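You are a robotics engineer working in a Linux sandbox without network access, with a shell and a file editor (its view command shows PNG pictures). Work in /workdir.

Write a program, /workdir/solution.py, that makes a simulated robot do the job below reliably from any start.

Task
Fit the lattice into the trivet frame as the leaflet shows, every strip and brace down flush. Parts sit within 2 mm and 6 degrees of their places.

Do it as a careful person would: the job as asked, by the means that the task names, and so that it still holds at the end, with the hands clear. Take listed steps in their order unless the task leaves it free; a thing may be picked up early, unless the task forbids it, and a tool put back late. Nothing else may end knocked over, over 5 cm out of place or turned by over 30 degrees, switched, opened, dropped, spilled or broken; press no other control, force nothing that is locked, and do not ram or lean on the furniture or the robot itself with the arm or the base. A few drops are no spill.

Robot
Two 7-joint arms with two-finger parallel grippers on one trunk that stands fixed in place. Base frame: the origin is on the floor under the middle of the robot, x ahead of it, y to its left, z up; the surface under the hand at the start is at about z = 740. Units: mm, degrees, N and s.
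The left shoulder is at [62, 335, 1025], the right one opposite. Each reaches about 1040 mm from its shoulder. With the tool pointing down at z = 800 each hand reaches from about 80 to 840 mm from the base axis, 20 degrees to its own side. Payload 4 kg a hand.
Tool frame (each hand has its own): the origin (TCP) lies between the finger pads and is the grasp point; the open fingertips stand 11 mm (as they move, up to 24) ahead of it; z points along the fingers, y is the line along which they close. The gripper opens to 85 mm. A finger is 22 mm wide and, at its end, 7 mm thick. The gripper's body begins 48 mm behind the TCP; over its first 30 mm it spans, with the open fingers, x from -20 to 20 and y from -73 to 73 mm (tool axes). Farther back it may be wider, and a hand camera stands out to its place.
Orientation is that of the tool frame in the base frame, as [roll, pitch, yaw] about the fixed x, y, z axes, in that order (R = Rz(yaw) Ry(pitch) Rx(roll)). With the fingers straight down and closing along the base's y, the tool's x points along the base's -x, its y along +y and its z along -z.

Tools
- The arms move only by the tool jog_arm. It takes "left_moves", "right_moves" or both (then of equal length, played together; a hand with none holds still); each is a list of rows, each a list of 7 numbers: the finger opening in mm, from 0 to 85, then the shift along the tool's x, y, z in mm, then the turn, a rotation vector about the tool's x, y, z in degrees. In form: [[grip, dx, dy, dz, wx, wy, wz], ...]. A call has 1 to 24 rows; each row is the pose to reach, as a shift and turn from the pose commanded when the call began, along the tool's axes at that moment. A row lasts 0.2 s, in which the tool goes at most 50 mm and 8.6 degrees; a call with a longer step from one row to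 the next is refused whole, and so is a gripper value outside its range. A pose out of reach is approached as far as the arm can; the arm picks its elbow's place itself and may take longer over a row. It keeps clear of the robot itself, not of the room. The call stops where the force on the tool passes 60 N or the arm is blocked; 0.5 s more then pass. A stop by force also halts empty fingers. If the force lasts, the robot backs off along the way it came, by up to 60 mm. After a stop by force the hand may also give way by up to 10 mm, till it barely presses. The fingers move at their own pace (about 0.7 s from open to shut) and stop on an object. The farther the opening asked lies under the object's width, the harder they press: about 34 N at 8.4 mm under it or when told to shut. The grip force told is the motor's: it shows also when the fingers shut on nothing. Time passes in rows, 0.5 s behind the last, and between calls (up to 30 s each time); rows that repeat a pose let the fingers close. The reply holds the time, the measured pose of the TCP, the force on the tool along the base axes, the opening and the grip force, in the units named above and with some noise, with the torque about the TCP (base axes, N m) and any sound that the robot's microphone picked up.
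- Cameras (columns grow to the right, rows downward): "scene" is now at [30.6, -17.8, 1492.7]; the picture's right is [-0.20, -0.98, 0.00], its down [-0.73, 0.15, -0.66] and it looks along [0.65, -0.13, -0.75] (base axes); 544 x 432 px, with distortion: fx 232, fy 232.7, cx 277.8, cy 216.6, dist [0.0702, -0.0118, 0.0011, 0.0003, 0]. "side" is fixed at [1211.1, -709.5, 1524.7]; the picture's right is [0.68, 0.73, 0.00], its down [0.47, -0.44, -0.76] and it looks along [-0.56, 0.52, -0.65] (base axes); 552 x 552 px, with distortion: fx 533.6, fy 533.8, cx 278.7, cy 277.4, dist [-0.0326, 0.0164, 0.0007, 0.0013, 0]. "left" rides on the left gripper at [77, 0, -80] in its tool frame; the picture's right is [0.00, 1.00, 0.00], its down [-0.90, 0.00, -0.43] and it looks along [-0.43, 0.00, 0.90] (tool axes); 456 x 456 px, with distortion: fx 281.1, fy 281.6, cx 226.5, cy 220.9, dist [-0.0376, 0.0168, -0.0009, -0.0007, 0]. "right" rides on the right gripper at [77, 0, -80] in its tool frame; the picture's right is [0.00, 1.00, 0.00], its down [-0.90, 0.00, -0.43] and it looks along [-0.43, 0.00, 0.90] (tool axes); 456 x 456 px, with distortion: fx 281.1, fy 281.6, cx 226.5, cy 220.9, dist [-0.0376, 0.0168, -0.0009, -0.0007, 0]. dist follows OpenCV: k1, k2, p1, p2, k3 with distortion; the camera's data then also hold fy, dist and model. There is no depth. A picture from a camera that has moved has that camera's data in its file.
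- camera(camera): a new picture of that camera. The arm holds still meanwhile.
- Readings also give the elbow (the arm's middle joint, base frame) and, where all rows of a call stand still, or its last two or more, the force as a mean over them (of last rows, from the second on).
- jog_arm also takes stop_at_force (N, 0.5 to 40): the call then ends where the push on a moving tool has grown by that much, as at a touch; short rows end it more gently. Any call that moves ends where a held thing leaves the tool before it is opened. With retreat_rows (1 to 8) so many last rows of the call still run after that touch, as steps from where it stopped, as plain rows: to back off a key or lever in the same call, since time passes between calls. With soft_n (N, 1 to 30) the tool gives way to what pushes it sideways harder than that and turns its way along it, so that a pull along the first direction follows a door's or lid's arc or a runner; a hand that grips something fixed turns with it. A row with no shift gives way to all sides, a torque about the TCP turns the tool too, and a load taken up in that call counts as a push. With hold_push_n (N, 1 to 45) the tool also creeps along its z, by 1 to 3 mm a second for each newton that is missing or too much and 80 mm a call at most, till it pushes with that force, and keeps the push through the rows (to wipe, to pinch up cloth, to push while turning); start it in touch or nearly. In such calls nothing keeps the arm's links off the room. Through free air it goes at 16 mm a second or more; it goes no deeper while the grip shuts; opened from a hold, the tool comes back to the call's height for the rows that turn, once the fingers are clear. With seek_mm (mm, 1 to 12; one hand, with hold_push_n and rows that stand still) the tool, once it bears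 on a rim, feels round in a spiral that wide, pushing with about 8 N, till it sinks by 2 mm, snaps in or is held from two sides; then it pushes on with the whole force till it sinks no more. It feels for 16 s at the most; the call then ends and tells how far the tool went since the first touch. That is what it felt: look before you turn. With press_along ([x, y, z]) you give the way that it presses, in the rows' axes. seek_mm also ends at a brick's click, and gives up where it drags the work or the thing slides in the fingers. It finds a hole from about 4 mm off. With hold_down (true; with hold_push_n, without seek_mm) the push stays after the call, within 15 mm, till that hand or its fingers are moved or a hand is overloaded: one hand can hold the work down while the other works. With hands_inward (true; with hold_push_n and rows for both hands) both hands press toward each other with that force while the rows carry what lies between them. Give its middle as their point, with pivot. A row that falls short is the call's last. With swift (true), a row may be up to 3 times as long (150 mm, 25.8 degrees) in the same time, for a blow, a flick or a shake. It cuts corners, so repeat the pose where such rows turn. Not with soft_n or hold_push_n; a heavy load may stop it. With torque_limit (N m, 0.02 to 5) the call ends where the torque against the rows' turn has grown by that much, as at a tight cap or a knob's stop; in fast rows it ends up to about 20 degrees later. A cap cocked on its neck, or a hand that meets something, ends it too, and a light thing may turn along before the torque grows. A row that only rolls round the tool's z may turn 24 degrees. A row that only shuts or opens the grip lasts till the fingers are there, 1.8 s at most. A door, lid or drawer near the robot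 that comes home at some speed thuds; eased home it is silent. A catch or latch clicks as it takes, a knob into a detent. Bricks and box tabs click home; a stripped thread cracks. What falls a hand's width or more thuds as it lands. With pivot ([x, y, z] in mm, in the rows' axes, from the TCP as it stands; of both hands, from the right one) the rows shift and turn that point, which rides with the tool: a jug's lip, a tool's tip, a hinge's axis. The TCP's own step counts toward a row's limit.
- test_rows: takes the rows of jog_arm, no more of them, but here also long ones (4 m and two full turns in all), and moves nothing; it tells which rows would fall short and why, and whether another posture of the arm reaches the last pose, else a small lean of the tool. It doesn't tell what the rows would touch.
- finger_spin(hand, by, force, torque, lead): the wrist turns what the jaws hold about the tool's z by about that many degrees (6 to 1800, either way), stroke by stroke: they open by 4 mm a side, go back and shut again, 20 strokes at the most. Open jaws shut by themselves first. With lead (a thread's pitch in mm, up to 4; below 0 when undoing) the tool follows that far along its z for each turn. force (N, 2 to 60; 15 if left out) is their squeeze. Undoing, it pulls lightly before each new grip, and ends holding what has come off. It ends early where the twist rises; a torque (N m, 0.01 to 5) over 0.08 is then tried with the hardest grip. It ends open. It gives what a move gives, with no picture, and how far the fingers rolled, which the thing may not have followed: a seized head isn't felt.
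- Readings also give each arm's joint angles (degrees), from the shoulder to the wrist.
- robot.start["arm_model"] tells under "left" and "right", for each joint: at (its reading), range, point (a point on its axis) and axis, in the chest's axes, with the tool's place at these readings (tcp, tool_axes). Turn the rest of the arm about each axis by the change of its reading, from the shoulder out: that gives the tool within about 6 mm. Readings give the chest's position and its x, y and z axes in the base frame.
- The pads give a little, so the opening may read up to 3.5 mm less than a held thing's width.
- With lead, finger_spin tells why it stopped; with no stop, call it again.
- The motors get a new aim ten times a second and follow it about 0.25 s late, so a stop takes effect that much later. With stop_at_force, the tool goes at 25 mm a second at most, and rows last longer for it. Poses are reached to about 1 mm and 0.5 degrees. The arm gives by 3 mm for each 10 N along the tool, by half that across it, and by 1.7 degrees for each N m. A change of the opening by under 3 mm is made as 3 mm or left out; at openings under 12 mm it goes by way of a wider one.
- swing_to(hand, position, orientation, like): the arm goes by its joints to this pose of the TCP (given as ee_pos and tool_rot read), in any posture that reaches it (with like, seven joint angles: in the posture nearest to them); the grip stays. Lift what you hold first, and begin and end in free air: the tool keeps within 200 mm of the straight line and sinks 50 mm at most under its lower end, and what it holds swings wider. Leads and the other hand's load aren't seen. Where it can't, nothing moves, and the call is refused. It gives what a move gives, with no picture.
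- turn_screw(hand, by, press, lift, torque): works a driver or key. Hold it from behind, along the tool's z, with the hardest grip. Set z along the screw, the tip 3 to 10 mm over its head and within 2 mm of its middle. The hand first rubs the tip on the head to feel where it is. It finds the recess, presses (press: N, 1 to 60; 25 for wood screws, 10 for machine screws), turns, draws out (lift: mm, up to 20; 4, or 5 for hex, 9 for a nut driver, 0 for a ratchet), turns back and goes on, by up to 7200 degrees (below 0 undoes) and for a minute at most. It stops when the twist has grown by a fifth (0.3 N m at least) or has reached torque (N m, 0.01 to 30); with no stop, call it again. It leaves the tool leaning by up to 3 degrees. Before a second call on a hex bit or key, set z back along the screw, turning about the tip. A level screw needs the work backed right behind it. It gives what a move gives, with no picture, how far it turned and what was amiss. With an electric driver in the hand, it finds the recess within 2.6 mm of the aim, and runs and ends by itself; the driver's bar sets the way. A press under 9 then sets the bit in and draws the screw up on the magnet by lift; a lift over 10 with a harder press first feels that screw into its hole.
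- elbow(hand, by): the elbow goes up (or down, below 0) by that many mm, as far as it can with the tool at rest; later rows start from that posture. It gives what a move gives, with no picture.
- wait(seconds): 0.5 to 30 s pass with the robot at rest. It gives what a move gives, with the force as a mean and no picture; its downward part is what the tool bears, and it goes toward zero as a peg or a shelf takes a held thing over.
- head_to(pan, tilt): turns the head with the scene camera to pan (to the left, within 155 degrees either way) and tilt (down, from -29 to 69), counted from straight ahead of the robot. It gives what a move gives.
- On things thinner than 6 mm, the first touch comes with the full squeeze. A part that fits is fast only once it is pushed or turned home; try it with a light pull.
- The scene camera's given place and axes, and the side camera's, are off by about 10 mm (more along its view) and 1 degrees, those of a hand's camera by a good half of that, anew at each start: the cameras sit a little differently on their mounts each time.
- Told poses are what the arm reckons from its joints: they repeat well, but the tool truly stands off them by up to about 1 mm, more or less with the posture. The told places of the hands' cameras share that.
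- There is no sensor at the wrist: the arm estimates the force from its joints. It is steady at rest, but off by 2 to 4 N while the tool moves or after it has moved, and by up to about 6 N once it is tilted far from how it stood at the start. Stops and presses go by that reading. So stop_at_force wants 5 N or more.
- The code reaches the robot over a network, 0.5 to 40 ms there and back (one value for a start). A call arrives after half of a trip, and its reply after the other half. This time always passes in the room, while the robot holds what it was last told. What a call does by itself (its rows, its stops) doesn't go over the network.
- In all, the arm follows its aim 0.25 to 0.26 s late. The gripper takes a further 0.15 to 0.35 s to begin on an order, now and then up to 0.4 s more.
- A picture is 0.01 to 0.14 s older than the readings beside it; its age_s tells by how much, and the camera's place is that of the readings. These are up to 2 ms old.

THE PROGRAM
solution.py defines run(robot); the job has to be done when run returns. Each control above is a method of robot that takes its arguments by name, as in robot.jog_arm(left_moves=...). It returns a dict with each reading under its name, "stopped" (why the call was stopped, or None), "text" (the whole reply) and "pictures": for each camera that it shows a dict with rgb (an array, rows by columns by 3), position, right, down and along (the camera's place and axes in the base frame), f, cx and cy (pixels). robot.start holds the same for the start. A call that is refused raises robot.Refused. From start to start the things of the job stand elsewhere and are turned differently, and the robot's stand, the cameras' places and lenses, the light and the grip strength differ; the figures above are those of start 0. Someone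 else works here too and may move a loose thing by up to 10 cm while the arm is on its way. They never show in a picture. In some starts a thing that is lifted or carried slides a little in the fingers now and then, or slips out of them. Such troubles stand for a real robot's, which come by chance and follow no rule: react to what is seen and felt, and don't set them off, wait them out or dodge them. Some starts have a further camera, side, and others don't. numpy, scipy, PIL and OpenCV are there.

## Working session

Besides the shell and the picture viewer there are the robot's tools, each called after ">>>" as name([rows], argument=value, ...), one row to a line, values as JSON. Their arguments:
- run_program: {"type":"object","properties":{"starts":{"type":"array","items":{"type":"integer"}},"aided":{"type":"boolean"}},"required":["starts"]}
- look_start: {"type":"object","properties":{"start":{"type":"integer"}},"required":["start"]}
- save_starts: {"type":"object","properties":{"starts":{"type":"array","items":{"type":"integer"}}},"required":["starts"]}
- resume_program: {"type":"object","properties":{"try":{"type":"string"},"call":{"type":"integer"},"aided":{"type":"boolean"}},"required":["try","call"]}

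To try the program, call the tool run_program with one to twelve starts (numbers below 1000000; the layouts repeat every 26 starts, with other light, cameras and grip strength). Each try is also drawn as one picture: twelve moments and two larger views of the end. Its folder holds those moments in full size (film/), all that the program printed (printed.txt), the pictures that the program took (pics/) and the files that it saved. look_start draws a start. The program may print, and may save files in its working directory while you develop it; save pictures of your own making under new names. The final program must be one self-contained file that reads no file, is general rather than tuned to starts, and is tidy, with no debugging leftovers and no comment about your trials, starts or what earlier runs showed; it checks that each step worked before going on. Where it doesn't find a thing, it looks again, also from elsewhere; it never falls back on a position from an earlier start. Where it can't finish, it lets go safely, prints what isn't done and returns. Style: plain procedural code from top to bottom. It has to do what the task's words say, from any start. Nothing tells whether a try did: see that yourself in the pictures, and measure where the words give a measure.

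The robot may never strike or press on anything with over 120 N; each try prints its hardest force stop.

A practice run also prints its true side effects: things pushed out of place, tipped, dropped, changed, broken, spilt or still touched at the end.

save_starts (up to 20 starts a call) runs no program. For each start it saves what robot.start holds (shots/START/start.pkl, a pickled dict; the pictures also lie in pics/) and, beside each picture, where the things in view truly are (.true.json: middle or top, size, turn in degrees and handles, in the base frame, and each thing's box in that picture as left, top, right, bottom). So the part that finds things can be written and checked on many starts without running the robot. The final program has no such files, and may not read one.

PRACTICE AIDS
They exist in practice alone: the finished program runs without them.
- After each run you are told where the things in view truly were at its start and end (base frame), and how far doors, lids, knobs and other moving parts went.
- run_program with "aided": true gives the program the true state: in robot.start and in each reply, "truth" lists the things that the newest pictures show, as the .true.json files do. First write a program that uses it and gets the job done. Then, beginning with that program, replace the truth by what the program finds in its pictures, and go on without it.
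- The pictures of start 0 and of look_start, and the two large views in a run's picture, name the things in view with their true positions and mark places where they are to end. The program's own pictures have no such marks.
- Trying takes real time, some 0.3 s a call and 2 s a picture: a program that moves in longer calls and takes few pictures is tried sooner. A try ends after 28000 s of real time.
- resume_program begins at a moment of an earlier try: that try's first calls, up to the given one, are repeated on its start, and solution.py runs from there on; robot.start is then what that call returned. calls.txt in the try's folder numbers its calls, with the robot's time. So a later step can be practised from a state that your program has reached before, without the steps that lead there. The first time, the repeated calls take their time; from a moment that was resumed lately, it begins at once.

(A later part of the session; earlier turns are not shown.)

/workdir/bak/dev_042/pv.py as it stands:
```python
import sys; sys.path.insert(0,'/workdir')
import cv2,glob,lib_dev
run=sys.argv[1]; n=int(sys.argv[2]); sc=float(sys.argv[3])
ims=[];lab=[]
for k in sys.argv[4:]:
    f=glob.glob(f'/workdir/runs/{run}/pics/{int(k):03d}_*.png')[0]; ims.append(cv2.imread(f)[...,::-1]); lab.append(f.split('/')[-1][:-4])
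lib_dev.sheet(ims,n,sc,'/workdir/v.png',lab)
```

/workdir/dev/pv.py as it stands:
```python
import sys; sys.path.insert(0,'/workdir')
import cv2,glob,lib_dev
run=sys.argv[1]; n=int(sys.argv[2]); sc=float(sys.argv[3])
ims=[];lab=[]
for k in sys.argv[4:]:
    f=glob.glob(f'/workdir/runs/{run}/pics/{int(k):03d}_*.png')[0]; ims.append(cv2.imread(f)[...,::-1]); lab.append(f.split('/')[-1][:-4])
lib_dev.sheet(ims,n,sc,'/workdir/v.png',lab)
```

>>> run_program(starts=[2634,2635,2636,2637,2638,2639,2640,2641,2642,2643,2644,2645])

```text
start 2634: the program ran to its end; ended at 1453 s after 1008 calls; force stops 0; side effects: none; picture: runs/043_start2634/film.png
truly, at the start (base frame, mm): trivet frame middle [709.0, 32.0, 754.0], turned -2.0 degrees; bearer strip middle [755.0, -245.0, 760.0], turned 90.0 degrees; cross strip middle [623.0, -245.0, 760.0], turned 90.0 degrees; bearer strip middle [711.0, -245.0, 760.0], turned 90.0 degrees; cross strip middle [579.0, -245.0, 760.0], turned 90.0 degrees; bearer strip middle [667.0, -245.0, 760.0], turned 90.0 degrees; cross strip middle [535.0, -245.0, 760.0], turned 90.0 degrees; cherry brace middle [735.0, 242.0, 760.0], turned 90.0 degrees; cherry brace middle [622.0, 266.0, 760.0], turned -130.0 degrees; cherry brace middle [679.0, 405.0, 742.0], turned 179.0 degrees; cherry brace middle [562.0, 195.0, 760.0], turned 18.0 degrees; cherry brace middle [717.0, 348.0, 760.0], turned -73.0 degrees; cherry brace middle [785.0, 342.0, 749.0], turned 67.0 degrees; cherry brace middle [606.0, 318.0, 760.0], turned -134.0 degrees; cherry brace middle [589.0, 382.0, 760.0], turned -100.0 degrees; trivet leaflet middle [397.0, 104.0, 873.0], turned 93.0 degrees
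truly, at the end (base frame, mm): trivet frame middle [703.0, 31.0, 754.0], turned -3.0 degrees; bearer strip middle [703.0, 31.0, 759.0], turned -3.0 degrees; cross strip middle [657.0, 33.0, 759.0], turned -93.0 degrees; bearer strip middle [700.0, -15.0, 759.0], turned -3.0 degrees; cross strip middle [702.0, 31.0, 759.0], turned 87.0 degrees; bearer strip middle [705.0, 76.0, 759.0], turned -3.0 degrees; cross strip middle [748.0, 28.0, 759.0], turned 87.0 degrees; cherry brace middle [773.0, 50.0, 759.0], turned 132.0 degrees; cherry brace middle [633.0, 11.0, 759.0], turned -48.0 degrees; cherry brace middle [729.0, 99.0, 759.0], turned -48.0 degrees; cherry brace middle [635.0, 57.0, 759.0], turned 42.0 degrees; cherry brace middle [683.0, 101.0, 759.0], turned -138.0 degrees; cherry brace middle [771.0, 4.0, 759.0], turned 42.0 degrees; cherry brace middle [676.0, -37.0, 759.0], turned -48.0 degrees; cherry brace middle [722.0, -40.0, 759.0], turned -138.0 degrees; blue cloth middle [377.0, 458.0, 759.0], its own corners [[423.0, 411.0, 741.0], [466.0, 482.0, 759.0], [284.0, 501.0, 741.0], [287.0, 357.0, 741.0]], 27% lying open
Trouble: a part slipped out of the right hand.
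Done: all strips and braces sit flush in the frame.

start 2635: the program ran to its end; ended at 1130 s after 854 calls; force stops 0; side effects: none; picture: runs/043_start2635/film.png
truly, at the start (base frame, mm): trivet frame middle [702.0, 64.0, 754.0], turned 85.0 degrees; bearer strip middle [755.0, -195.0, 760.0], turned 90.0 degrees; cross strip middle [623.0, -195.0, 760.0], turned 90.0 degrees; bearer strip middle [711.0, -195.0, 760.0], turned 90.0 degrees; cross strip middle [579.0, -195.0, 760.0], turned 90.0 degrees; bearer strip middle [667.0, -195.0, 760.0], turned 90.0 degrees; cross strip middle [535.0, -195.0, 760.0], turned 90.0 degrees; cherry brace middle [737.0, 434.0, 760.0], turned 36.0 degrees; cherry brace middle [656.0, 315.0, 760.0], turned -112.0 degrees; cherry brace middle [780.0, 373.0, 749.0], turned 161.0 degrees; cherry brace middle [614.0, 225.0, 750.0], turned -100.0 degrees; cherry brace middle [660.0, 454.0, 749.0], turned -11.0 degrees; cherry brace middle [685.0, 388.0, 760.0], turned 90.0 degrees; cherry brace middle [635.0, 388.0, 760.0], turned 90.0 degrees; cherry brace middle [587.0, 359.0, 760.0], turned 17.0 degrees; trivet leaflet middle [396.0, 151.0, 873.0], turned 88.0 degrees
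truly, at the end (base frame, mm): trivet frame middle [696.0, 64.0, 754.0], turned 86.0 degrees; bearer strip middle [741.0, 61.0, 759.0], turned 86.0 degrees; cross strip middle [692.0, 19.0, 759.0], turned 176.0 degrees; bearer strip middle [696.0, 64.0, 759.0], turned -94.0 degrees; cross strip middle [699.0, 110.0, 759.0], turned -4.0 degrees; bearer strip middle [650.0, 68.0, 759.0], turned -94.0 degrees; cross strip middle [696.0, 64.0, 759.0], turned -4.0 degrees; cherry brace middle [763.0, 36.0, 759.0], turned 41.0 degrees; cherry brace middle [724.0, 132.0, 759.0], turned -49.0 degrees; cherry brace middle [678.0, 135.0, 759.0], turned 41.0 degrees; cherry brace middle [628.0, 93.0, 759.0], turned 41.0 degrees; cherry brace middle [766.0, 82.0, 759.0], turned -49.0 degrees; cherry brace middle [668.0, -3.0, 759.0], turned 131.0 degrees; cherry brace middle [714.0, -6.0, 759.0], turned 41.0 degrees; cherry brace middle [625.0, 47.0, 759.0], turned -49.0 degrees; blue cloth middle [377.0, 508.0, 759.0], its own corners [[423.0, 461.0, 741.0], [466.0, 532.0, 759.0], [284.0, 551.0, 741.0], [287.0, 407.0, 741.0]], 27% lying open
Done: all strips and braces sit flush in the frame.

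start 2636: the program ran to its end; ended at 1307 s after 952 calls; force stops 0; side effects: none; picture: runs/043_start2636/film.png
truly, at the start (base frame, mm): trivet frame middle [683.0, -23.0, 754.0], turned -7.0 degrees; bearer strip middle [755.0, -295.0, 760.0], turned 90.0 degrees; cross strip middle [623.0, -295.0, 760.0], turned 90.0 degrees; bearer strip middle [711.0, -295.0, 760.0], turned 90.0 degrees; cross strip middle [579.0, -295.0, 760.0], turned 90.0 degrees; bearer strip middle [667.0, -295.0, 760.0], turned 90.0 degrees; cross strip middle [535.0, -295.0, 760.0], turned 90.0 degrees; cherry brace middle [757.0, 236.0, 760.0], turned 165.0 degrees; cherry brace middle [637.0, 256.0, 760.0], turned 9.0 degrees; cherry brace middle [608.0, 199.0, 760.0], turned 117.0 degrees; cherry brace middle [538.0, 171.0, 742.0], turned 87.0 degrees; cherry brace middle [729.0, 350.0, 749.0], turned 7.0 degrees; cherry brace middle [661.0, 196.0, 760.0], turned 78.0 degrees; cherry brace middle [785.0, 276.0, 742.0], turned 62.0 degrees; cherry brace middle [570.0, 334.0, 760.0], turned 82.0 degrees; trivet leaflet middle [390.0, -32.0, 873.0], turned 89.0 degrees
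truly, at the end (base frame, mm): trivet frame middle [678.0, -21.0, 754.0], turned -8.0 degrees; bearer strip middle [684.0, 25.0, 759.0], turned -8.0 degrees; cross strip middle [723.0, -28.0, 759.0], turned 82.0 degrees; bearer strip middle [671.0, -67.0, 759.0], turned -8.0 degrees; cross strip middle [678.0, -21.0, 759.0], turned -98.0 degrees; bearer strip middle [678.0, -21.0, 759.0], turned -8.0 degrees; cross strip middle [633.0, -15.0, 759.0], turned -98.0 degrees; cherry brace middle [606.0, -34.0, 759.0], turned 127.0 degrees; cherry brace middle [691.0, -93.0, 759.0], turned 38.0 degrees; cherry brace middle [646.0, -87.0, 759.0], turned 127.0 degrees; cherry brace middle [743.0, -53.0, 759.0], turned 36.0 degrees; cherry brace middle [710.0, 44.0, 759.0], turned -53.0 degrees; cherry brace middle [665.0, 50.0, 759.0], turned 38.0 degrees; cherry brace middle [750.0, -8.0, 759.0], turned -53.0 degrees; cherry brace middle [613.0, 11.0, 759.0], turned 37.0 degrees; blue cloth middle [377.0, 408.0, 759.0], its own corners [[423.0, 361.0, 741.0], [466.0, 432.0, 759.0], [284.0, 451.0, 741.0], [287.0, 307.0, 741.0]], 27% lying open
Trouble: no clear way for the right hand.
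Done: all strips and braces sit flush in the frame.

start 2637: the program ran to its end; ended at 1273 s after 948 calls; force stops 0; side effects: none; picture: runs/043_start2637/film.png
truly, at the start (base frame, mm): trivet frame middle [793.0, -19.0, 754.0], turned -155.0 degrees; bearer strip middle [755.0, -295.0, 760.0], turned 90.0 degrees; cross strip middle [623.0, -295.0, 760.0], turned 90.0 degrees; bearer strip middle [711.0, -295.0, 760.0], turned 90.0 degrees; cross strip middle [601.0, -340.0, 760.0], turned -88.0 degrees; bearer strip middle [667.0, -295.0, 760.0], turned 90.0 degrees; cross strip middle [535.0, -295.0, 760.0], turned 90.0 degrees; cherry brace middle [772.0, 245.0, 749.0], turned -81.0 degrees; cherry brace middle [679.0, 241.0, 760.0], turned 147.0 degrees; cherry brace middle [710.0, 312.0, 760.0], turned -100.0 degrees; cherry brace middle [571.0, 153.0, 760.0], turned 8.0 degrees; cherry brace middle [735.0, 288.0, 760.0], turned 90.0 degrees; cherry brace middle [767.0, 358.0, 742.0], turned -1.0 degrees; cherry brace middle [645.0, 339.0, 760.0], turned 12.0 degrees; cherry brace middle [625.0, 136.0, 759.0], turned 97.0 degrees; trivet leaflet middle [399.0, -11.0, 873.0], turned 90.0 degrees
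truly, at the end (base frame, mm): trivet frame middle [787.0, -19.0, 754.0], turned -156.0 degrees; bearer strip middle [768.0, 23.0, 759.0], turned -156.0 degrees; cross strip middle [745.0, -37.0, 759.0], turned 114.0 degrees; bearer strip middle [787.0, -19.0, 759.0], turned -156.0 degrees; cross strip middle [829.0, 0.0, 759.0], turned -66.0 degrees; bearer strip middle [806.0, -61.0, 759.0], turned -156.0 degrees; cross strip middle [787.0, -19.0, 759.0], turned 114.0 degrees; cherry brace middle [836.0, -72.0, 759.0], turned -111.0 degrees; cherry brace middle [841.0, 30.0, 759.0], turned 159.0 degrees; cherry brace middle [780.0, 54.0, 759.0], turned -22.0 degrees; cherry brace middle [733.0, -68.0, 759.0], turned 159.0 degrees; cherry brace middle [715.0, -26.0, 759.0], turned 69.0 degrees; cherry brace middle [859.0, -12.0, 759.0], turned 69.0 degrees; cherry brace middle [738.0, 35.0, 759.0], turned 69.0 degrees; cherry brace middle [794.0, -91.0, 759.0], turned -21.0 degrees; blue cloth middle [377.0, 408.0, 759.0], its own corners [[423.0, 361.0, 741.0], [466.0, 432.0, 759.0], [284.0, 451.0, 741.0], [287.0, 307.0, 741.0]], 27% lying open
Done: all strips and braces sit flush in the frame.

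start 2638: the program ran to its end; ended at 1308 s after 958 calls; force stops 0; side effects: none; picture: runs/043_start2638/film.png
truly, at the start (base frame, mm): trivet frame middle [689.0, -53.0, 754.0], turned -12.0 degrees; bearer strip middle [755.0, -345.0, 760.0], turned 90.0 degrees; cross strip middle [670.0, -212.0, 749.0], turned 5.0 degrees; bearer strip middle [711.0, -345.0, 760.0], turned 90.0 degrees; cross strip middle [579.0, -345.0, 760.0], turned 90.0 degrees; bearer strip middle [667.0, -345.0, 760.0], turned 90.0 degrees; cross strip middle [535.0, -345.0, 760.0], turned 90.0 degrees; cherry brace middle [717.0, 160.0, 760.0], turned 107.0 degrees; cherry brace middle [687.0, 274.0, 760.0], turned 152.0 degrees; cherry brace middle [635.0, 142.0, 760.0], turned 90.0 degrees; cherry brace middle [561.0, 91.0, 760.0], turned 3.0 degrees; cherry brace middle [759.0, 252.0, 760.0], turned -46.0 degrees; cherry brace middle [654.0, 198.0, 760.0], turned -88.0 degrees; cherry brace middle [615.0, 303.0, 749.0], turned -23.0 degrees; cherry brace middle [529.0, 288.0, 742.0], turned -43.0 degrees; brace board middle [660.0, 190.0, 748.0], turned 90.0 degrees
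truly, at the end (base frame, mm): trivet frame middle [685.0, -51.0, 754.0], turned -11.0 degrees; bearer strip middle [685.0, -50.0, 759.0], turned -11.0 degrees; cross strip middle [730.0, -59.0, 759.0], turned 79.0 degrees; bearer strip middle [693.0, -6.0, 759.0], turned -11.0 degrees; cross strip middle [639.0, -42.0, 759.0], turned -101.0 degrees; bearer strip middle [676.0, -96.0, 759.0], turned -11.0 degrees; cross strip middle [685.0, -51.0, 759.0], turned -101.0 degrees; cherry brace middle [720.0, 13.0, 759.0], turned 125.0 degrees; cherry brace middle [621.0, -15.0, 759.0], turned 34.0 degrees; cherry brace middle [613.0, -60.0, 759.0], turned 124.0 degrees; cherry brace middle [650.0, -114.0, 759.0], turned -56.0 degrees; cherry brace middle [675.0, 21.0, 759.0], turned -146.0 degrees; cherry brace middle [757.0, -41.0, 759.0], turned 124.0 degrees; cherry brace middle [695.0, -122.0, 759.0], turned 34.0 degrees; cherry brace middle [748.0, -86.0, 759.0], turned -146.0 degrees; blue cloth middle [377.0, 358.0, 759.0], its own corners [[423.0, 311.0, 741.0], [466.0, 382.0, 759.0], [284.0, 401.0, 741.0], [287.0, 257.0, 741.0]], 27% lying open
Trouble: a part slipped out of the right hand.
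Trouble: a part slipped out of the left hand.
Done: all strips and braces sit flush in the frame.

start 2639: the program ran to its end; ended at 1155 s after 880 calls; force stops 0; side effects: none; picture: runs/043_start2639/film.png
truly, at the start (base frame, mm): trivet frame middle [689.0, 34.0, 754.0], turned -19.0 degrees; bearer strip middle [755.0, -245.0, 760.0], turned 90.0 degrees; cross strip middle [623.0, -245.0, 760.0], turned 90.0 degrees; bearer strip middle [711.0, -245.0, 760.0], turned 90.0 degrees; cross strip middle [579.0, -245.0, 760.0], turned 90.0 degrees; bearer strip middle [667.0, -245.0, 760.0], turned 90.0 degrees; cross strip middle [535.0, -245.0, 760.0], turned 90.0 degrees; cherry brace middle [759.0, 305.0, 749.0], turned -87.0 degrees; cherry brace middle [692.0, 295.0, 760.0], turned -169.0 degrees; cherry brace middle [611.0, 367.0, 760.0], turned 156.0 degrees; cherry brace middle [735.0, 210.0, 760.0], turned -20.0 degrees; cherry brace middle [721.0, 344.0, 760.0], turned 95.0 degrees; cherry brace middle [618.0, 289.0, 760.0], turned -114.0 degrees; cherry brace middle [754.0, 382.0, 749.0], turned -88.0 degrees; cherry brace middle [572.0, 330.0, 760.0], turned 95.0 degrees; trivet leaflet middle [399.0, 78.0, 873.0], turned 90.0 degrees
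truly, at the end (base frame, mm): trivet frame middle [684.0, 33.0, 754.0], turned -19.0 degrees; bearer strip middle [669.0, -10.0, 759.0], turned -19.0 degrees; cross strip middle [641.0, 48.0, 759.0], turned -109.0 degrees; bearer strip middle [684.0, 33.0, 759.0], turned -19.0 degrees; cross strip middle [684.0, 33.0, 759.0], turned -109.0 degrees; bearer strip middle [699.0, 77.0, 759.0], turned -19.0 degrees; cross strip middle [728.0, 19.0, 759.0], turned 71.0 degrees; cherry brace middle [742.0, -11.0, 759.0], turned 26.0 degrees; cherry brace middle [640.0, -25.0, 759.0], turned 116.0 degrees; cherry brace middle [612.0, 33.0, 759.0], turned 116.0 degrees; cherry brace middle [684.0, -39.0, 759.0], turned -154.0 degrees; cherry brace middle [728.0, 91.0, 759.0], turned 116.0 degrees; cherry brace middle [685.0, 106.0, 759.0], turned -154.0 degrees; cherry brace middle [757.0, 33.0, 759.0], turned 116.0 degrees; cherry brace middle [627.0, 77.0, 759.0], turned 26.0 degrees; blue cloth middle [377.0, 458.0, 759.0], its own corners [[423.0, 411.0, 741.0], [466.0, 482.0, 759.0], [284.0, 501.0, 741.0], [287.0, 357.0, 741.0]], 27% lying open
Trouble: a part slipped out of the left hand.
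Done: all strips and braces sit flush in the frame.

start 2640: the program ran to its end; ended at 1251 s after 862 calls; force stops 0; side effects: none; picture: runs/043_start2640/film.png
truly, at the start (base frame, mm): trivet frame middle [564.0, 7.0, 754.0], turned -2.0 degrees; bearer strip middle [495.0, 295.0, 760.0], turned -90.0 degrees; cross strip middle [735.0, 353.0, 760.0], turned -91.0 degrees; bearer strip middle [539.0, 295.0, 760.0], turned -90.0 degrees; cross strip middle [671.0, 295.0, 760.0], turned -90.0 degrees; bearer strip middle [597.0, 234.0, 760.0], turned -82.0 degrees; cross strip middle [715.0, 295.0, 760.0], turned -90.0 degrees; cherry brace middle [547.0, -220.0, 760.0], turned -100.0 degrees; cherry brace middle [579.0, -334.0, 760.0], turned 3.0 degrees; cherry brace middle [466.0, -318.0, 755.0], turned 12.0 degrees; cherry brace middle [708.0, -182.0, 742.0], turned -92.0 degrees; cherry brace middle [514.0, -268.0, 760.0], turned 92.0 degrees; cherry brace middle [602.0, -249.0, 760.0], turned 161.0 degrees; cherry brace middle [464.0, -205.0, 742.0], turned -119.0 degrees; cherry brace middle [665.0, -288.0, 760.0], turned -90.0 degrees; brace board middle [590.0, -240.0, 748.0], turned -90.0 degrees
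truly, at the end (base frame, mm): trivet frame middle [564.0, 7.0, 754.0], turned -2.0 degrees; bearer strip middle [564.0, 8.0, 759.0], turned 178.0 degrees; cross strip middle [564.0, 7.0, 759.0], turned -92.0 degrees; bearer strip middle [562.0, -39.0, 759.0], turned 178.0 degrees; cross strip middle [610.0, 6.0, 759.0], turned -92.0 degrees; bearer strip middle [565.0, 53.0, 759.0], turned 178.0 degrees; cross strip middle [518.0, 9.0, 759.0], turned -92.0 degrees; cherry brace middle [496.0, 33.0, 759.0], turned 43.0 degrees; cherry brace middle [543.0, 77.0, 759.0], turned 43.0 degrees; cherry brace middle [584.0, -62.0, 759.0], turned -137.0 degrees; cherry brace middle [590.0, 75.0, 759.0], turned -48.0 degrees; cherry brace middle [538.0, -61.0, 759.0], turned -47.0 degrees; cherry brace middle [632.0, -18.0, 759.0], turned -137.0 degrees; cherry brace middle [634.0, 28.0, 759.0], turned 133.0 degrees; cherry brace middle [494.0, -13.0, 759.0], turned 133.0 degrees; strip board middle [605.0, 295.0, 748.0], turned -90.0 degrees
Trouble: a part slipped out of the left hand.
Trouble: a part slipped out of the left hand.
Trouble: a part slipped out of the left hand.
Done: all strips and braces sit flush in the frame.

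start 2641: the program ran to its end; ended at 1142 s after 871 calls; force stops 0; side effects: none; picture: runs/043_start2641/film.png
truly, at the start (base frame, mm): trivet frame middle [730.0, 58.0, 754.0], turned 11.0 degrees; bearer strip middle [755.0, -195.0, 760.0], turned 90.0 degrees; cross strip middle [623.0, -195.0, 760.0], turned 90.0 degrees; bearer strip middle [711.0, -195.0, 760.0], turned 90.0 degrees; cross strip middle [579.0, -195.0, 760.0], turned 90.0 degrees; bearer strip middle [667.0, -195.0, 760.0], turned 90.0 degrees; cross strip middle [535.0, -195.0, 760.0], turned 90.0 degrees; cherry brace middle [667.0, 359.0, 760.0], turned 88.0 degrees; cherry brace middle [687.0, 295.0, 760.0], turned 88.0 degrees; cherry brace middle [603.0, 325.0, 760.0], turned -53.0 degrees; cherry brace middle [539.0, 306.0, 742.0], turned 67.0 degrees; cherry brace middle [775.0, 324.0, 749.0], turned 80.0 degrees; cherry brace middle [704.0, 454.0, 742.0], turned -176.0 degrees; cherry brace middle [722.0, 376.0, 760.0], turned 128.0 degrees; cherry brace middle [589.0, 393.0, 760.0], turned 88.0 degrees; trivet leaflet middle [393.0, 81.0, 873.0], turned 89.0 degrees
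truly, at the end (base frame, mm): trivet frame middle [727.0, 55.0, 754.0], turned 10.0 degrees; bearer strip middle [718.0, 100.0, 759.0], turned -170.0 degrees; cross strip middle [772.0, 63.0, 759.0], turned -80.0 degrees; bearer strip middle [735.0, 10.0, 759.0], turned -170.0 degrees; cross strip middle [727.0, 55.0, 759.0], turned 100.0 degrees; bearer strip middle [727.0, 55.0, 759.0], turned -170.0 degrees; cross strip middle [682.0, 47.0, 759.0], turned 100.0 degrees; cherry brace middle [692.0, 118.0, 759.0], turned 55.0 degrees; cherry brace middle [762.0, -9.0, 759.0], turned 56.0 degrees; cherry brace middle [717.0, -17.0, 759.0], turned -35.0 degrees; cherry brace middle [799.0, 46.0, 759.0], turned -125.0 degrees; cherry brace middle [791.0, 90.0, 759.0], turned 145.0 degrees; cherry brace middle [737.0, 127.0, 759.0], turned 146.0 degrees; cherry brace middle [663.0, 20.0, 759.0], turned 145.0 degrees; cherry brace middle [655.0, 65.0, 759.0], turned 55.0 degrees; blue cloth middle [377.0, 508.0, 759.0], its own corners [[423.0, 461.0, 741.0], [466.0, 532.0, 759.0], [284.0, 551.0, 741.0], [287.0, 407.0, 741.0]], 27% lying open
Done: all strips and braces sit flush in the frame.

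start 2642: the program ran to its end; ended at 1519 s after 1048 calls; force stops 0; side effects: none; picture: runs/043_start2642/film.png
truly, at the start (base frame, mm): trivet frame middle [761.0, -23.0, 754.0], turned -60.0 degrees; bearer strip middle [755.0, -295.0, 760.0], turned 90.0 degrees; cross strip middle [623.0, -295.0, 760.0], turned 90.0 degrees; bearer strip middle [711.0, -295.0, 760.0], turned 90.0 degrees; cross strip middle [579.0, -295.0, 760.0], turned 90.0 degrees; bearer strip middle [667.0, -295.0, 760.0], turned 90.0 degrees; cross strip middle [534.0, -202.0, 760.0], turned -89.0 degrees; cherry brace middle [750.0, 318.0, 760.0], turned -86.0 degrees; cherry brace middle [685.0, 192.0, 760.0], turned 90.0 degrees; cherry brace middle [642.0, 225.0, 760.0], turned 1.0 degrees; cherry brace middle [567.0, 244.0, 753.0], turned -48.0 degrees; cherry brace middle [606.0, 305.0, 760.0], turned -56.0 degrees; cherry brace middle [662.0, 355.0, 749.0], turned -4.0 degrees; cherry brace middle [779.0, 243.0, 742.0], turned -78.0 degrees; cherry brace middle [585.0, 355.0, 749.0], turned 169.0 degrees; blue cloth middle [377.0, 408.0, 759.0], its own corners [[423.0, 361.0, 741.0], [466.0, 432.0, 759.0], [284.0, 451.0, 741.0], [287.0, 307.0, 741.0]], 27% lying open
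truly, at the end (base frame, mm): trivet frame middle [757.0, -22.0, 754.0], turned -60.0 degrees; bearer strip middle [797.0, 2.0, 759.0], turned -60.0 degrees; cross strip middle [734.0, 18.0, 759.0], turned -150.0 degrees; bearer strip middle [717.0, -45.0, 759.0], turned 120.0 degrees; cross strip middle [780.0, -61.0, 759.0], turned -150.0 degrees; bearer strip middle [757.0, -22.0, 759.0], turned 120.0 degrees; cross strip middle [757.0, -22.0, 759.0], turned 30.0 degrees; cherry brace middle [709.0, -76.0, 759.0], turned -15.0 degrees; cherry brace middle [828.0, -7.0, 759.0], turned 75.0 degrees; cherry brace middle [772.0, -93.0, 759.0], turned -14.0 degrees; cherry brace middle [686.0, -37.0, 759.0], turned 75.0 degrees; cherry brace middle [742.0, 50.0, 759.0], turned -15.0 degrees; cherry brace middle [703.0, 26.0, 759.0], turned 75.0 degrees; cherry brace middle [805.0, 33.0, 759.0], turned 165.0 degrees; cherry brace middle [812.0, -70.0, 759.0], turned 76.0 degrees; blue cloth middle [377.0, 408.0, 759.0], its own corners [[423.0, 361.0, 741.0], [466.0, 432.0, 759.0], [284.0, 451.0, 741.0], [287.0, 307.0, 741.0]], 27% lying open
Trouble: a part slipped out of the left hand.
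Trouble: a part slipped out of the right hand.
Done: all strips and braces sit flush in the frame.

start 2643: the program ran to its end; ended at 1616 s after 1121 calls; force stops 0; side effects: none; picture: runs/043_start2643/film.png
truly, at the start (base frame, mm): trivet frame middle [765.0, -78.0, 754.0], turned -114.0 degrees; bearer strip middle [755.0, -345.0, 760.0], turned 90.0 degrees; cross strip middle [491.0, -295.0, 743.0], turned -96.0 degrees; bearer strip middle [711.0, -345.0, 760.0], turned 90.0 degrees; cross strip middle [579.0, -345.0, 760.0], turned 90.0 degrees; bearer strip middle [667.0, -345.0, 760.0], turned 90.0 degrees; cross strip middle [547.0, -222.0, 759.0], turned -89.0 degrees; cherry brace middle [724.0, 264.0, 760.0], turned 76.0 degrees; cherry brace middle [664.0, 188.0, 760.0], turned 110.0 degrees; cherry brace middle [655.0, 275.0, 760.0], turned 36.0 degrees; cherry brace middle [538.0, 223.0, 742.0], turned 85.0 degrees; cherry brace middle [756.0, 307.0, 749.0], turned 58.0 degrees; cherry brace middle [607.0, 183.0, 760.0], turned 97.0 degrees; cherry brace middle [768.0, 145.0, 749.0], turned 90.0 degrees; cherry brace middle [535.0, 283.0, 742.0], turned -64.0 degrees; blue cloth middle [377.0, 358.0, 759.0], its own corners [[423.0, 311.0, 741.0], [466.0, 382.0, 759.0], [284.0, 401.0, 741.0], [287.0, 257.0, 741.0]], 27% lying open
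truly, at the end (base frame, mm): trivet frame middle [761.0, -73.0, 754.0], turned -114.0 degrees; bearer strip middle [719.0, -55.0, 759.0], turned -114.0 degrees; cross strip middle [780.0, -32.0, 759.0], turned -24.0 degrees; bearer strip middle [761.0, -73.0, 759.0], turned -114.0 degrees; cross strip middle [761.0, -73.0, 759.0], turned 156.0 degrees; bearer strip middle [803.0, -92.0, 759.0], turned -114.0 degrees; cross strip middle [742.0, -115.0, 759.0], turned -24.0 degrees; cherry brace middle [712.0, -127.0, 759.0], turned 111.0 degrees; cherry brace middle [689.0, -66.0, 759.0], turned 111.0 degrees; cherry brace middle [815.0, -122.0, 759.0], turned 20.0 degrees; cherry brace middle [834.0, -81.0, 759.0], turned -69.0 degrees; cherry brace middle [707.0, -24.0, 759.0], turned 21.0 degrees; cherry brace middle [754.0, -146.0, 759.0], turned -159.0 degrees; cherry brace middle [768.0, -1.0, 759.0], turned 21.0 degrees; cherry brace middle [810.0, -20.0, 759.0], turned -69.0 degrees; blue cloth middle [377.0, 358.0, 759.0], its own corners [[423.0, 311.0, 741.0], [466.0, 382.0, 759.0], [284.0, 401.0, 741.0], [287.0, 257.0, 741.0]], 27% lying open
Trouble: a part slipped out of the right hand.
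Trouble: a part slipped out of the right hand.
Trouble: a part slipped out of the right hand.
Trouble: a part slipped out of the right hand.
Trouble: a part slipped out of the right hand.
Done: all strips and braces sit flush in the frame.

start 2644: the program ran to its end; ended at 1584 s after 1171 calls; force stops 0; side effects: none; picture: runs/043_start2644/film.png
truly, at the start (base frame, mm): trivet frame middle [790.0, 6.0, 754.0], turned 82.0 degrees; bearer strip middle [755.0, -245.0, 760.0], turned 90.0 degrees; cross strip middle [623.0, -245.0, 760.0], turned 90.0 degrees; bearer strip middle [711.0, -245.0, 760.0], turned 90.0 degrees; cross strip middle [493.0, -322.0, 743.0], turned -95.0 degrees; bearer strip middle [667.0, -245.0, 760.0], turned 90.0 degrees; cross strip middle [535.0, -245.0, 760.0], turned 90.0 degrees; cherry brace middle [788.0, 267.0, 742.0], turned -53.0 degrees; cherry brace middle [685.0, 242.0, 760.0], turned 90.0 degrees; cherry brace middle [635.0, 242.0, 760.0], turned 90.0 degrees; cherry brace middle [751.0, 173.0, 749.0], turned -77.0 degrees; cherry brace middle [634.0, 412.0, 742.0], turned 32.0 degrees; cherry brace middle [779.0, 375.0, 742.0], turned 108.0 degrees; cherry brace middle [636.0, 292.0, 760.0], turned -175.0 degrees; cherry brace middle [588.0, 376.0, 760.0], turned 83.0 degrees; trivet leaflet middle [386.0, 54.0, 873.0], turned 90.0 degrees
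truly, at the end (base frame, mm): trivet frame middle [785.0, 2.0, 754.0], turned 81.0 degrees; bearer strip middle [831.0, -5.0, 759.0], turned 81.0 degrees; cross strip middle [778.0, -43.0, 759.0], turned 171.0 degrees; bearer strip middle [785.0, 2.0, 759.0], turned -99.0 degrees; cross strip middle [793.0, 48.0, 759.0], turned 171.0 degrees; bearer strip middle [740.0, 10.0, 759.0], turned -99.0 degrees; cross strip middle [785.0, 2.0, 759.0], turned 171.0 degrees; cherry brace middle [819.0, 67.0, 759.0], turned -54.0 degrees; cherry brace middle [850.0, -32.0, 759.0], turned 36.0 degrees; cherry brace middle [797.0, -70.0, 759.0], turned 36.0 degrees; cherry brace middle [721.0, 36.0, 759.0], turned -145.0 degrees; cherry brace middle [774.0, 74.0, 759.0], turned 36.0 degrees; cherry brace middle [857.0, 14.0, 759.0], turned 126.0 degrees; cherry brace middle [752.0, -62.0, 759.0], turned 126.0 degrees; cherry brace middle [714.0, -9.0, 759.0], turned 126.0 degrees; blue cloth middle [377.0, 458.0, 759.0], its own corners [[423.0, 411.0, 741.0], [466.0, 482.0, 759.0], [284.0, 501.0, 741.0], [287.0, 357.0, 741.0]], 27% lying open
Trouble: a bearer is not down in its slot.
Done: all strips and braces sit flush in the frame.

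start 2645: the program ran to its end; ended at 1294 s after 957 calls; force stops 0; side effects: none; picture: runs/043_start2645/film.png
truly, at the start (base frame, mm): trivet frame middle [759.0, -130.0, 754.0], turned -164.0 degrees; bearer strip middle [755.0, -395.0, 760.0], turned 90.0 degrees; cross strip middle [608.0, -410.0, 760.0], turned -91.0 degrees; bearer strip middle [711.0, -395.0, 760.0], turned 90.0 degrees; cross strip middle [579.0, -395.0, 760.0], turned 90.0 degrees; bearer strip middle [667.0, -395.0, 760.0], turned 90.0 degrees; cross strip middle [534.0, -349.0, 760.0], turned -91.0 degrees; cherry brace middle [748.0, 157.0, 760.0], turned -154.0 degrees; cherry brace middle [685.0, 92.0, 760.0], turned 90.0 degrees; cherry brace middle [609.0, 188.0, 760.0], turned 76.0 degrees; cherry brace middle [537.0, 180.0, 742.0], turned -109.0 degrees; cherry brace middle [733.0, 221.0, 760.0], turned 164.0 degrees; cherry brace middle [680.0, 147.0, 760.0], turned 12.0 degrees; cherry brace middle [635.0, 188.0, 760.0], turned 90.0 degrees; cherry brace middle [591.0, 253.0, 742.0], turned -3.0 degrees; trivet leaflet middle [398.0, -116.0, 873.0], turned 90.0 degrees
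truly, at the end (base frame, mm): trivet frame middle [755.0, -129.0, 754.0], turned -165.0 degrees; bearer strip middle [743.0, -85.0, 759.0], turned -165.0 degrees; cross strip middle [800.0, -117.0, 759.0], turned -75.0 degrees; bearer strip middle [755.0, -129.0, 759.0], turned -165.0 degrees; cross strip middle [755.0, -129.0, 759.0], turned 105.0 degrees; bearer strip middle [767.0, -174.0, 759.0], turned -165.0 degrees; cross strip middle [711.0, -141.0, 759.0], turned -75.0 degrees; cherry brace middle [816.0, -89.0, 759.0], turned 150.0 degrees; cherry brace middle [715.0, -68.0, 759.0], turned 60.0 degrees; cherry brace middle [683.0, -125.0, 759.0], turned 60.0 degrees; cherry brace middle [795.0, -190.0, 759.0], turned 59.0 degrees; cherry brace middle [694.0, -169.0, 759.0], turned 150.0 degrees; cherry brace middle [751.0, -202.0, 759.0], turned -30.0 degrees; cherry brace middle [759.0, -57.0, 759.0], turned 150.0 degrees; cherry brace middle [828.0, -133.0, 759.0], turned 60.0 degrees; strip board middle [645.0, -395.0, 748.0], turned 90.0 degrees
Trouble: a part slipped out of the left hand.
Trouble: the fingers missed a brace.
Trouble: a part slipped out of the right hand.
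Done: all strips and braces sit flush in the frame.
```

```bash
cd /workdir && export OMP_NUM_THREADS=1 && cat > dev/measure.py <<'E'
import sys,numpy as np
from scipy.optimize import linear_sum_assignment as lsa
for line in sys.stdin:
    n,rest=line.split(':'); P=np.array([[float(v) for v in p.split()] for p in rest.split(';')]); f,P=P[0],P[1:]
    a=f[2]+90*np.round((P[0,2]-f[2])/90); c,s=np.cos(np.radians(a)),np.sin(np.radians(a))
    xy=(P[:,:2]-f[:2])@np.array([[c,-s],[s,c]]); t=P[:,2]-a
    S={'b':[(0,y,0) for y in(-46,0,46)],'c':[(x,0,90) for x in(-46,0,46)],'r':[(sx*x,sy*y,-45*sx*sy) for sx in(-1,1) for sy in(-1,1) for x,y in((69,23),(23,69))]}
    D=A=0
    for k,idx in(('b',[0,2,4]),('c',[1,3,5]),('r',list(range(6,14)))):
        T=np.array(S[k]); d=np.linalg.norm(xy[idx][:,None]-T[:,:2],axis=-1); i,j=lsa(d)
        D=max(D,d[i,j].max()); A=max(A,np.abs((t[idx][i]-T[j,2]+90)%180-90).max())
    print(n,len(P),'worst mm %.1f deg %.0f'%(D,A))
E
python3 dev/measure.py <<'E'
2634:703 31 -3;703 31 -3;657 33 -93;700 -15 -3;702 31 87;705 76 -3;748 28 87;773 50 132;633 11 -48;729 99 -48;635 57 42;683 101 -138;771 4 42;676 -37 -48;722 -40 -138
2635:696 64 86;741 61 86;692 19 176;696 64 -94;699 110 -4;650 68 -94;696 64 -4;763 36 41;724 132 -49;678 135 41;628 93 41;766 82 -49;668 -3 131;714 -6 41;625 47 -49
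2636:678 -21 -8;684 25 -8;723 -28 82;671 -67 -8;678 -21 -98;678 -21 -8;633 -15 -98;606 -34 127;691 -93 38;646 -87 127;743 -53 36;710 44 -53;665 50 38;750 -8 -53;613 11 37
2637:787 -19 -156;768 23 -156;745 -37 114;787 -19 -156;829 0 -66;806 -61 -156;787 -19 114;836 -72 -111;841 30 159;780 54 -22;733 -68 159;715 -26 69;859 -12 69;738 35 69;794 -91 -21
2638:685 -51 -11;685 -50 -11;730 -59 79;693 -6 -11;639 -42 -101;676 -96 -11;685 -51 -101;720 13 125;621 -15 34;613 -60 124;650 -114 -56;675 21 -146;757 -41 124;695 -122 34;748 -86 -146
2639:684 33 -19;669 -10 -19;641 48 -109;684 33 -19;684 33 -109;699 77 -19;728 19 71;742 -11 26;640 -25 116;612 33 116;684 -39 -154;728 91 116;685 106 -154;757 33 116;627 77 26
2640:564 7 -2;564 8 178;564 7 -92;562 -39 178;610 6 -92;565 53 178;518 9 -92;496 33 43;543 77 43;584 -62 -137;590 75 -48;538 -61 -47;632 -18 -137;634 28 133;494 -13 133
2641:727 55 10;718 100 -170;772 63 -80;735 10 -170;727 55 100;727 55 -170;682 47 100;692 118 55;762 -9 56;717 -17 -35;799 46 -125;791 90 145;737 127 146;663 20 145;655 65 55
2642:757 -22 -60;797 2 -60;734 18 -150;717 -45 120;780 -61 -150;757 -22 120;757 -22 30;709 -76 -15;828 -7 75;772 -93 -14;686 -37 75;742 50 -15;703 26 75;805 33 165;812 -70 76
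2643:761 -73 -114;719 -55 -114;780 -32 -24;761 -73 -114;761 -73 156;803 -92 -114;742 -115 -24;712 -127 111;689 -66 111;815 -122 20;834 -81 -69;707 -24 21;754 -146 -159;768 -1 21;810 -20 -69
2644:785 2 81;831 -5 81;778 -43 171;785 2 -99;793 48 171;740 10 -99;785 2 171;819 67 -54;850 -32 36;797 -70 36;721 36 -145;774 74 36;857 14 126;752 -62 126;714 -9 126
2645:755 -129 -165;743 -85 -165;800 -117 -75;755 -129 -165;755 -129 105;767 -174 -165;711 -141 -75;816 -89 150;715 -68 60;683 -125 60;795 -190 59;694 -169 150;751 -202 -30;759 -57 150;828 -133 60
E
rm -f v.png; python3 - <<'E'
import glob,cv2,numpy as np,os
ims=[]
for d in sorted(glob.glob('/workdir/runs/043_*')):
    f=max(glob.glob(d+'/pics/*.png'),key=lambda f:int(os.path.basename(f).split('_')[0]))
    im=cv2.resize(cv2.imread(f)[:380,38:418],(400,400)); cv2.putText(im,d[-4:]+' '+os.path.basename(f),(3,16),0,.55,(0,0,255),2); ims.append(im)
cv2.imwrite('/workdir/v.png',np.vstack([np.hstack(ims[i:i+4]) for i in range(0,12,4)]))
E
ls runs/043_start2644/pics/*.png | xargs -n1 basename | sed 's/.png//' | sort -n | sed -n '50,130p' | tr '\n' ' '
```

```text
2634 14 worst mm 1.1 deg 0
2635 14 worst mm 1.5 deg 0
2636 14 worst mm 1.0 deg 1
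2637 14 worst mm 0.7 deg 1
2638 14 worst mm 1.3 deg 1
2639 14 worst mm 1.1 deg 0
2640 14 worst mm 1.0 deg 1
2641 14 worst mm 1.7 deg 1
2642 14 worst mm 1.0 deg 1
2643 14 worst mm 1.1 deg 1
2644 14 worst mm 1.2 deg 1
2645 14 worst mm 0.7 deg 1
153_right 155_left 159_left 162_left 167_left 169_left 172_left 175_left 179_left 185_left 190_left 198_left 202_right 218_right 219_left 221_right 222_left 249_right 250_left 256_right 268_right 269_left 271_right 272_left 299_right 300_left 306_right 318_right 319_left 321_right 322_left 354_right 355_left 360_left 366_left 369_left 371_left 374_left 378_right 380_right 382_right 385_right 407_left 412_left 415_left 418_left 421_left 425_right 427_right 429_right 432_right 454_left 460_left 463_left 465_left 468_left 472_right 475_right 477_right 482_right 487_left 490_left 492_left 494_left 496_left 500_left 504_left 514_left 515_right 517_left 518_right 543_left 544_right 549_right 561_right 562_left 564_right 565_left 597_right 598_left 601_right 
```

View /workdir/v.png

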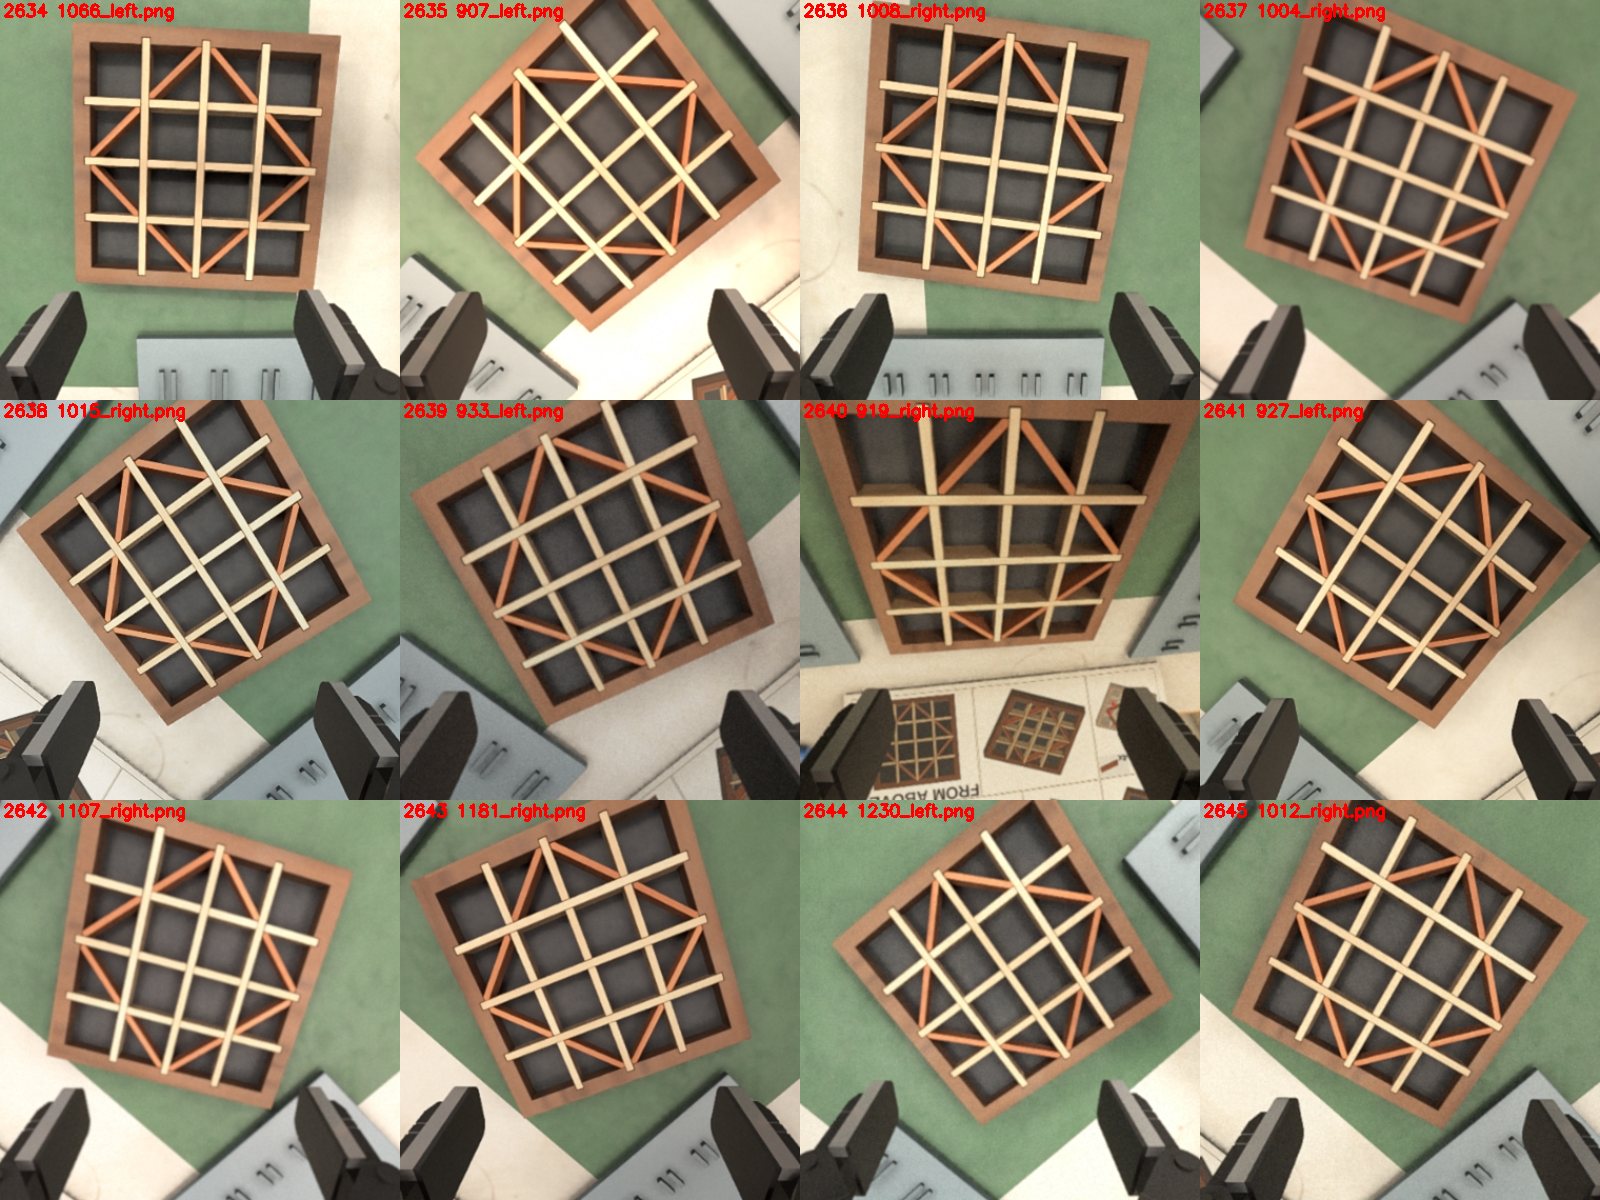

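```bash
cd /workdir && export OMP_NUM_THREADS=1 && rm -f v.png && python3 dev/pv.py 043_start2644 4 0.85 321 322 354 355 366 380 412 427 460 477 504 515
```

```text
(no output)
```

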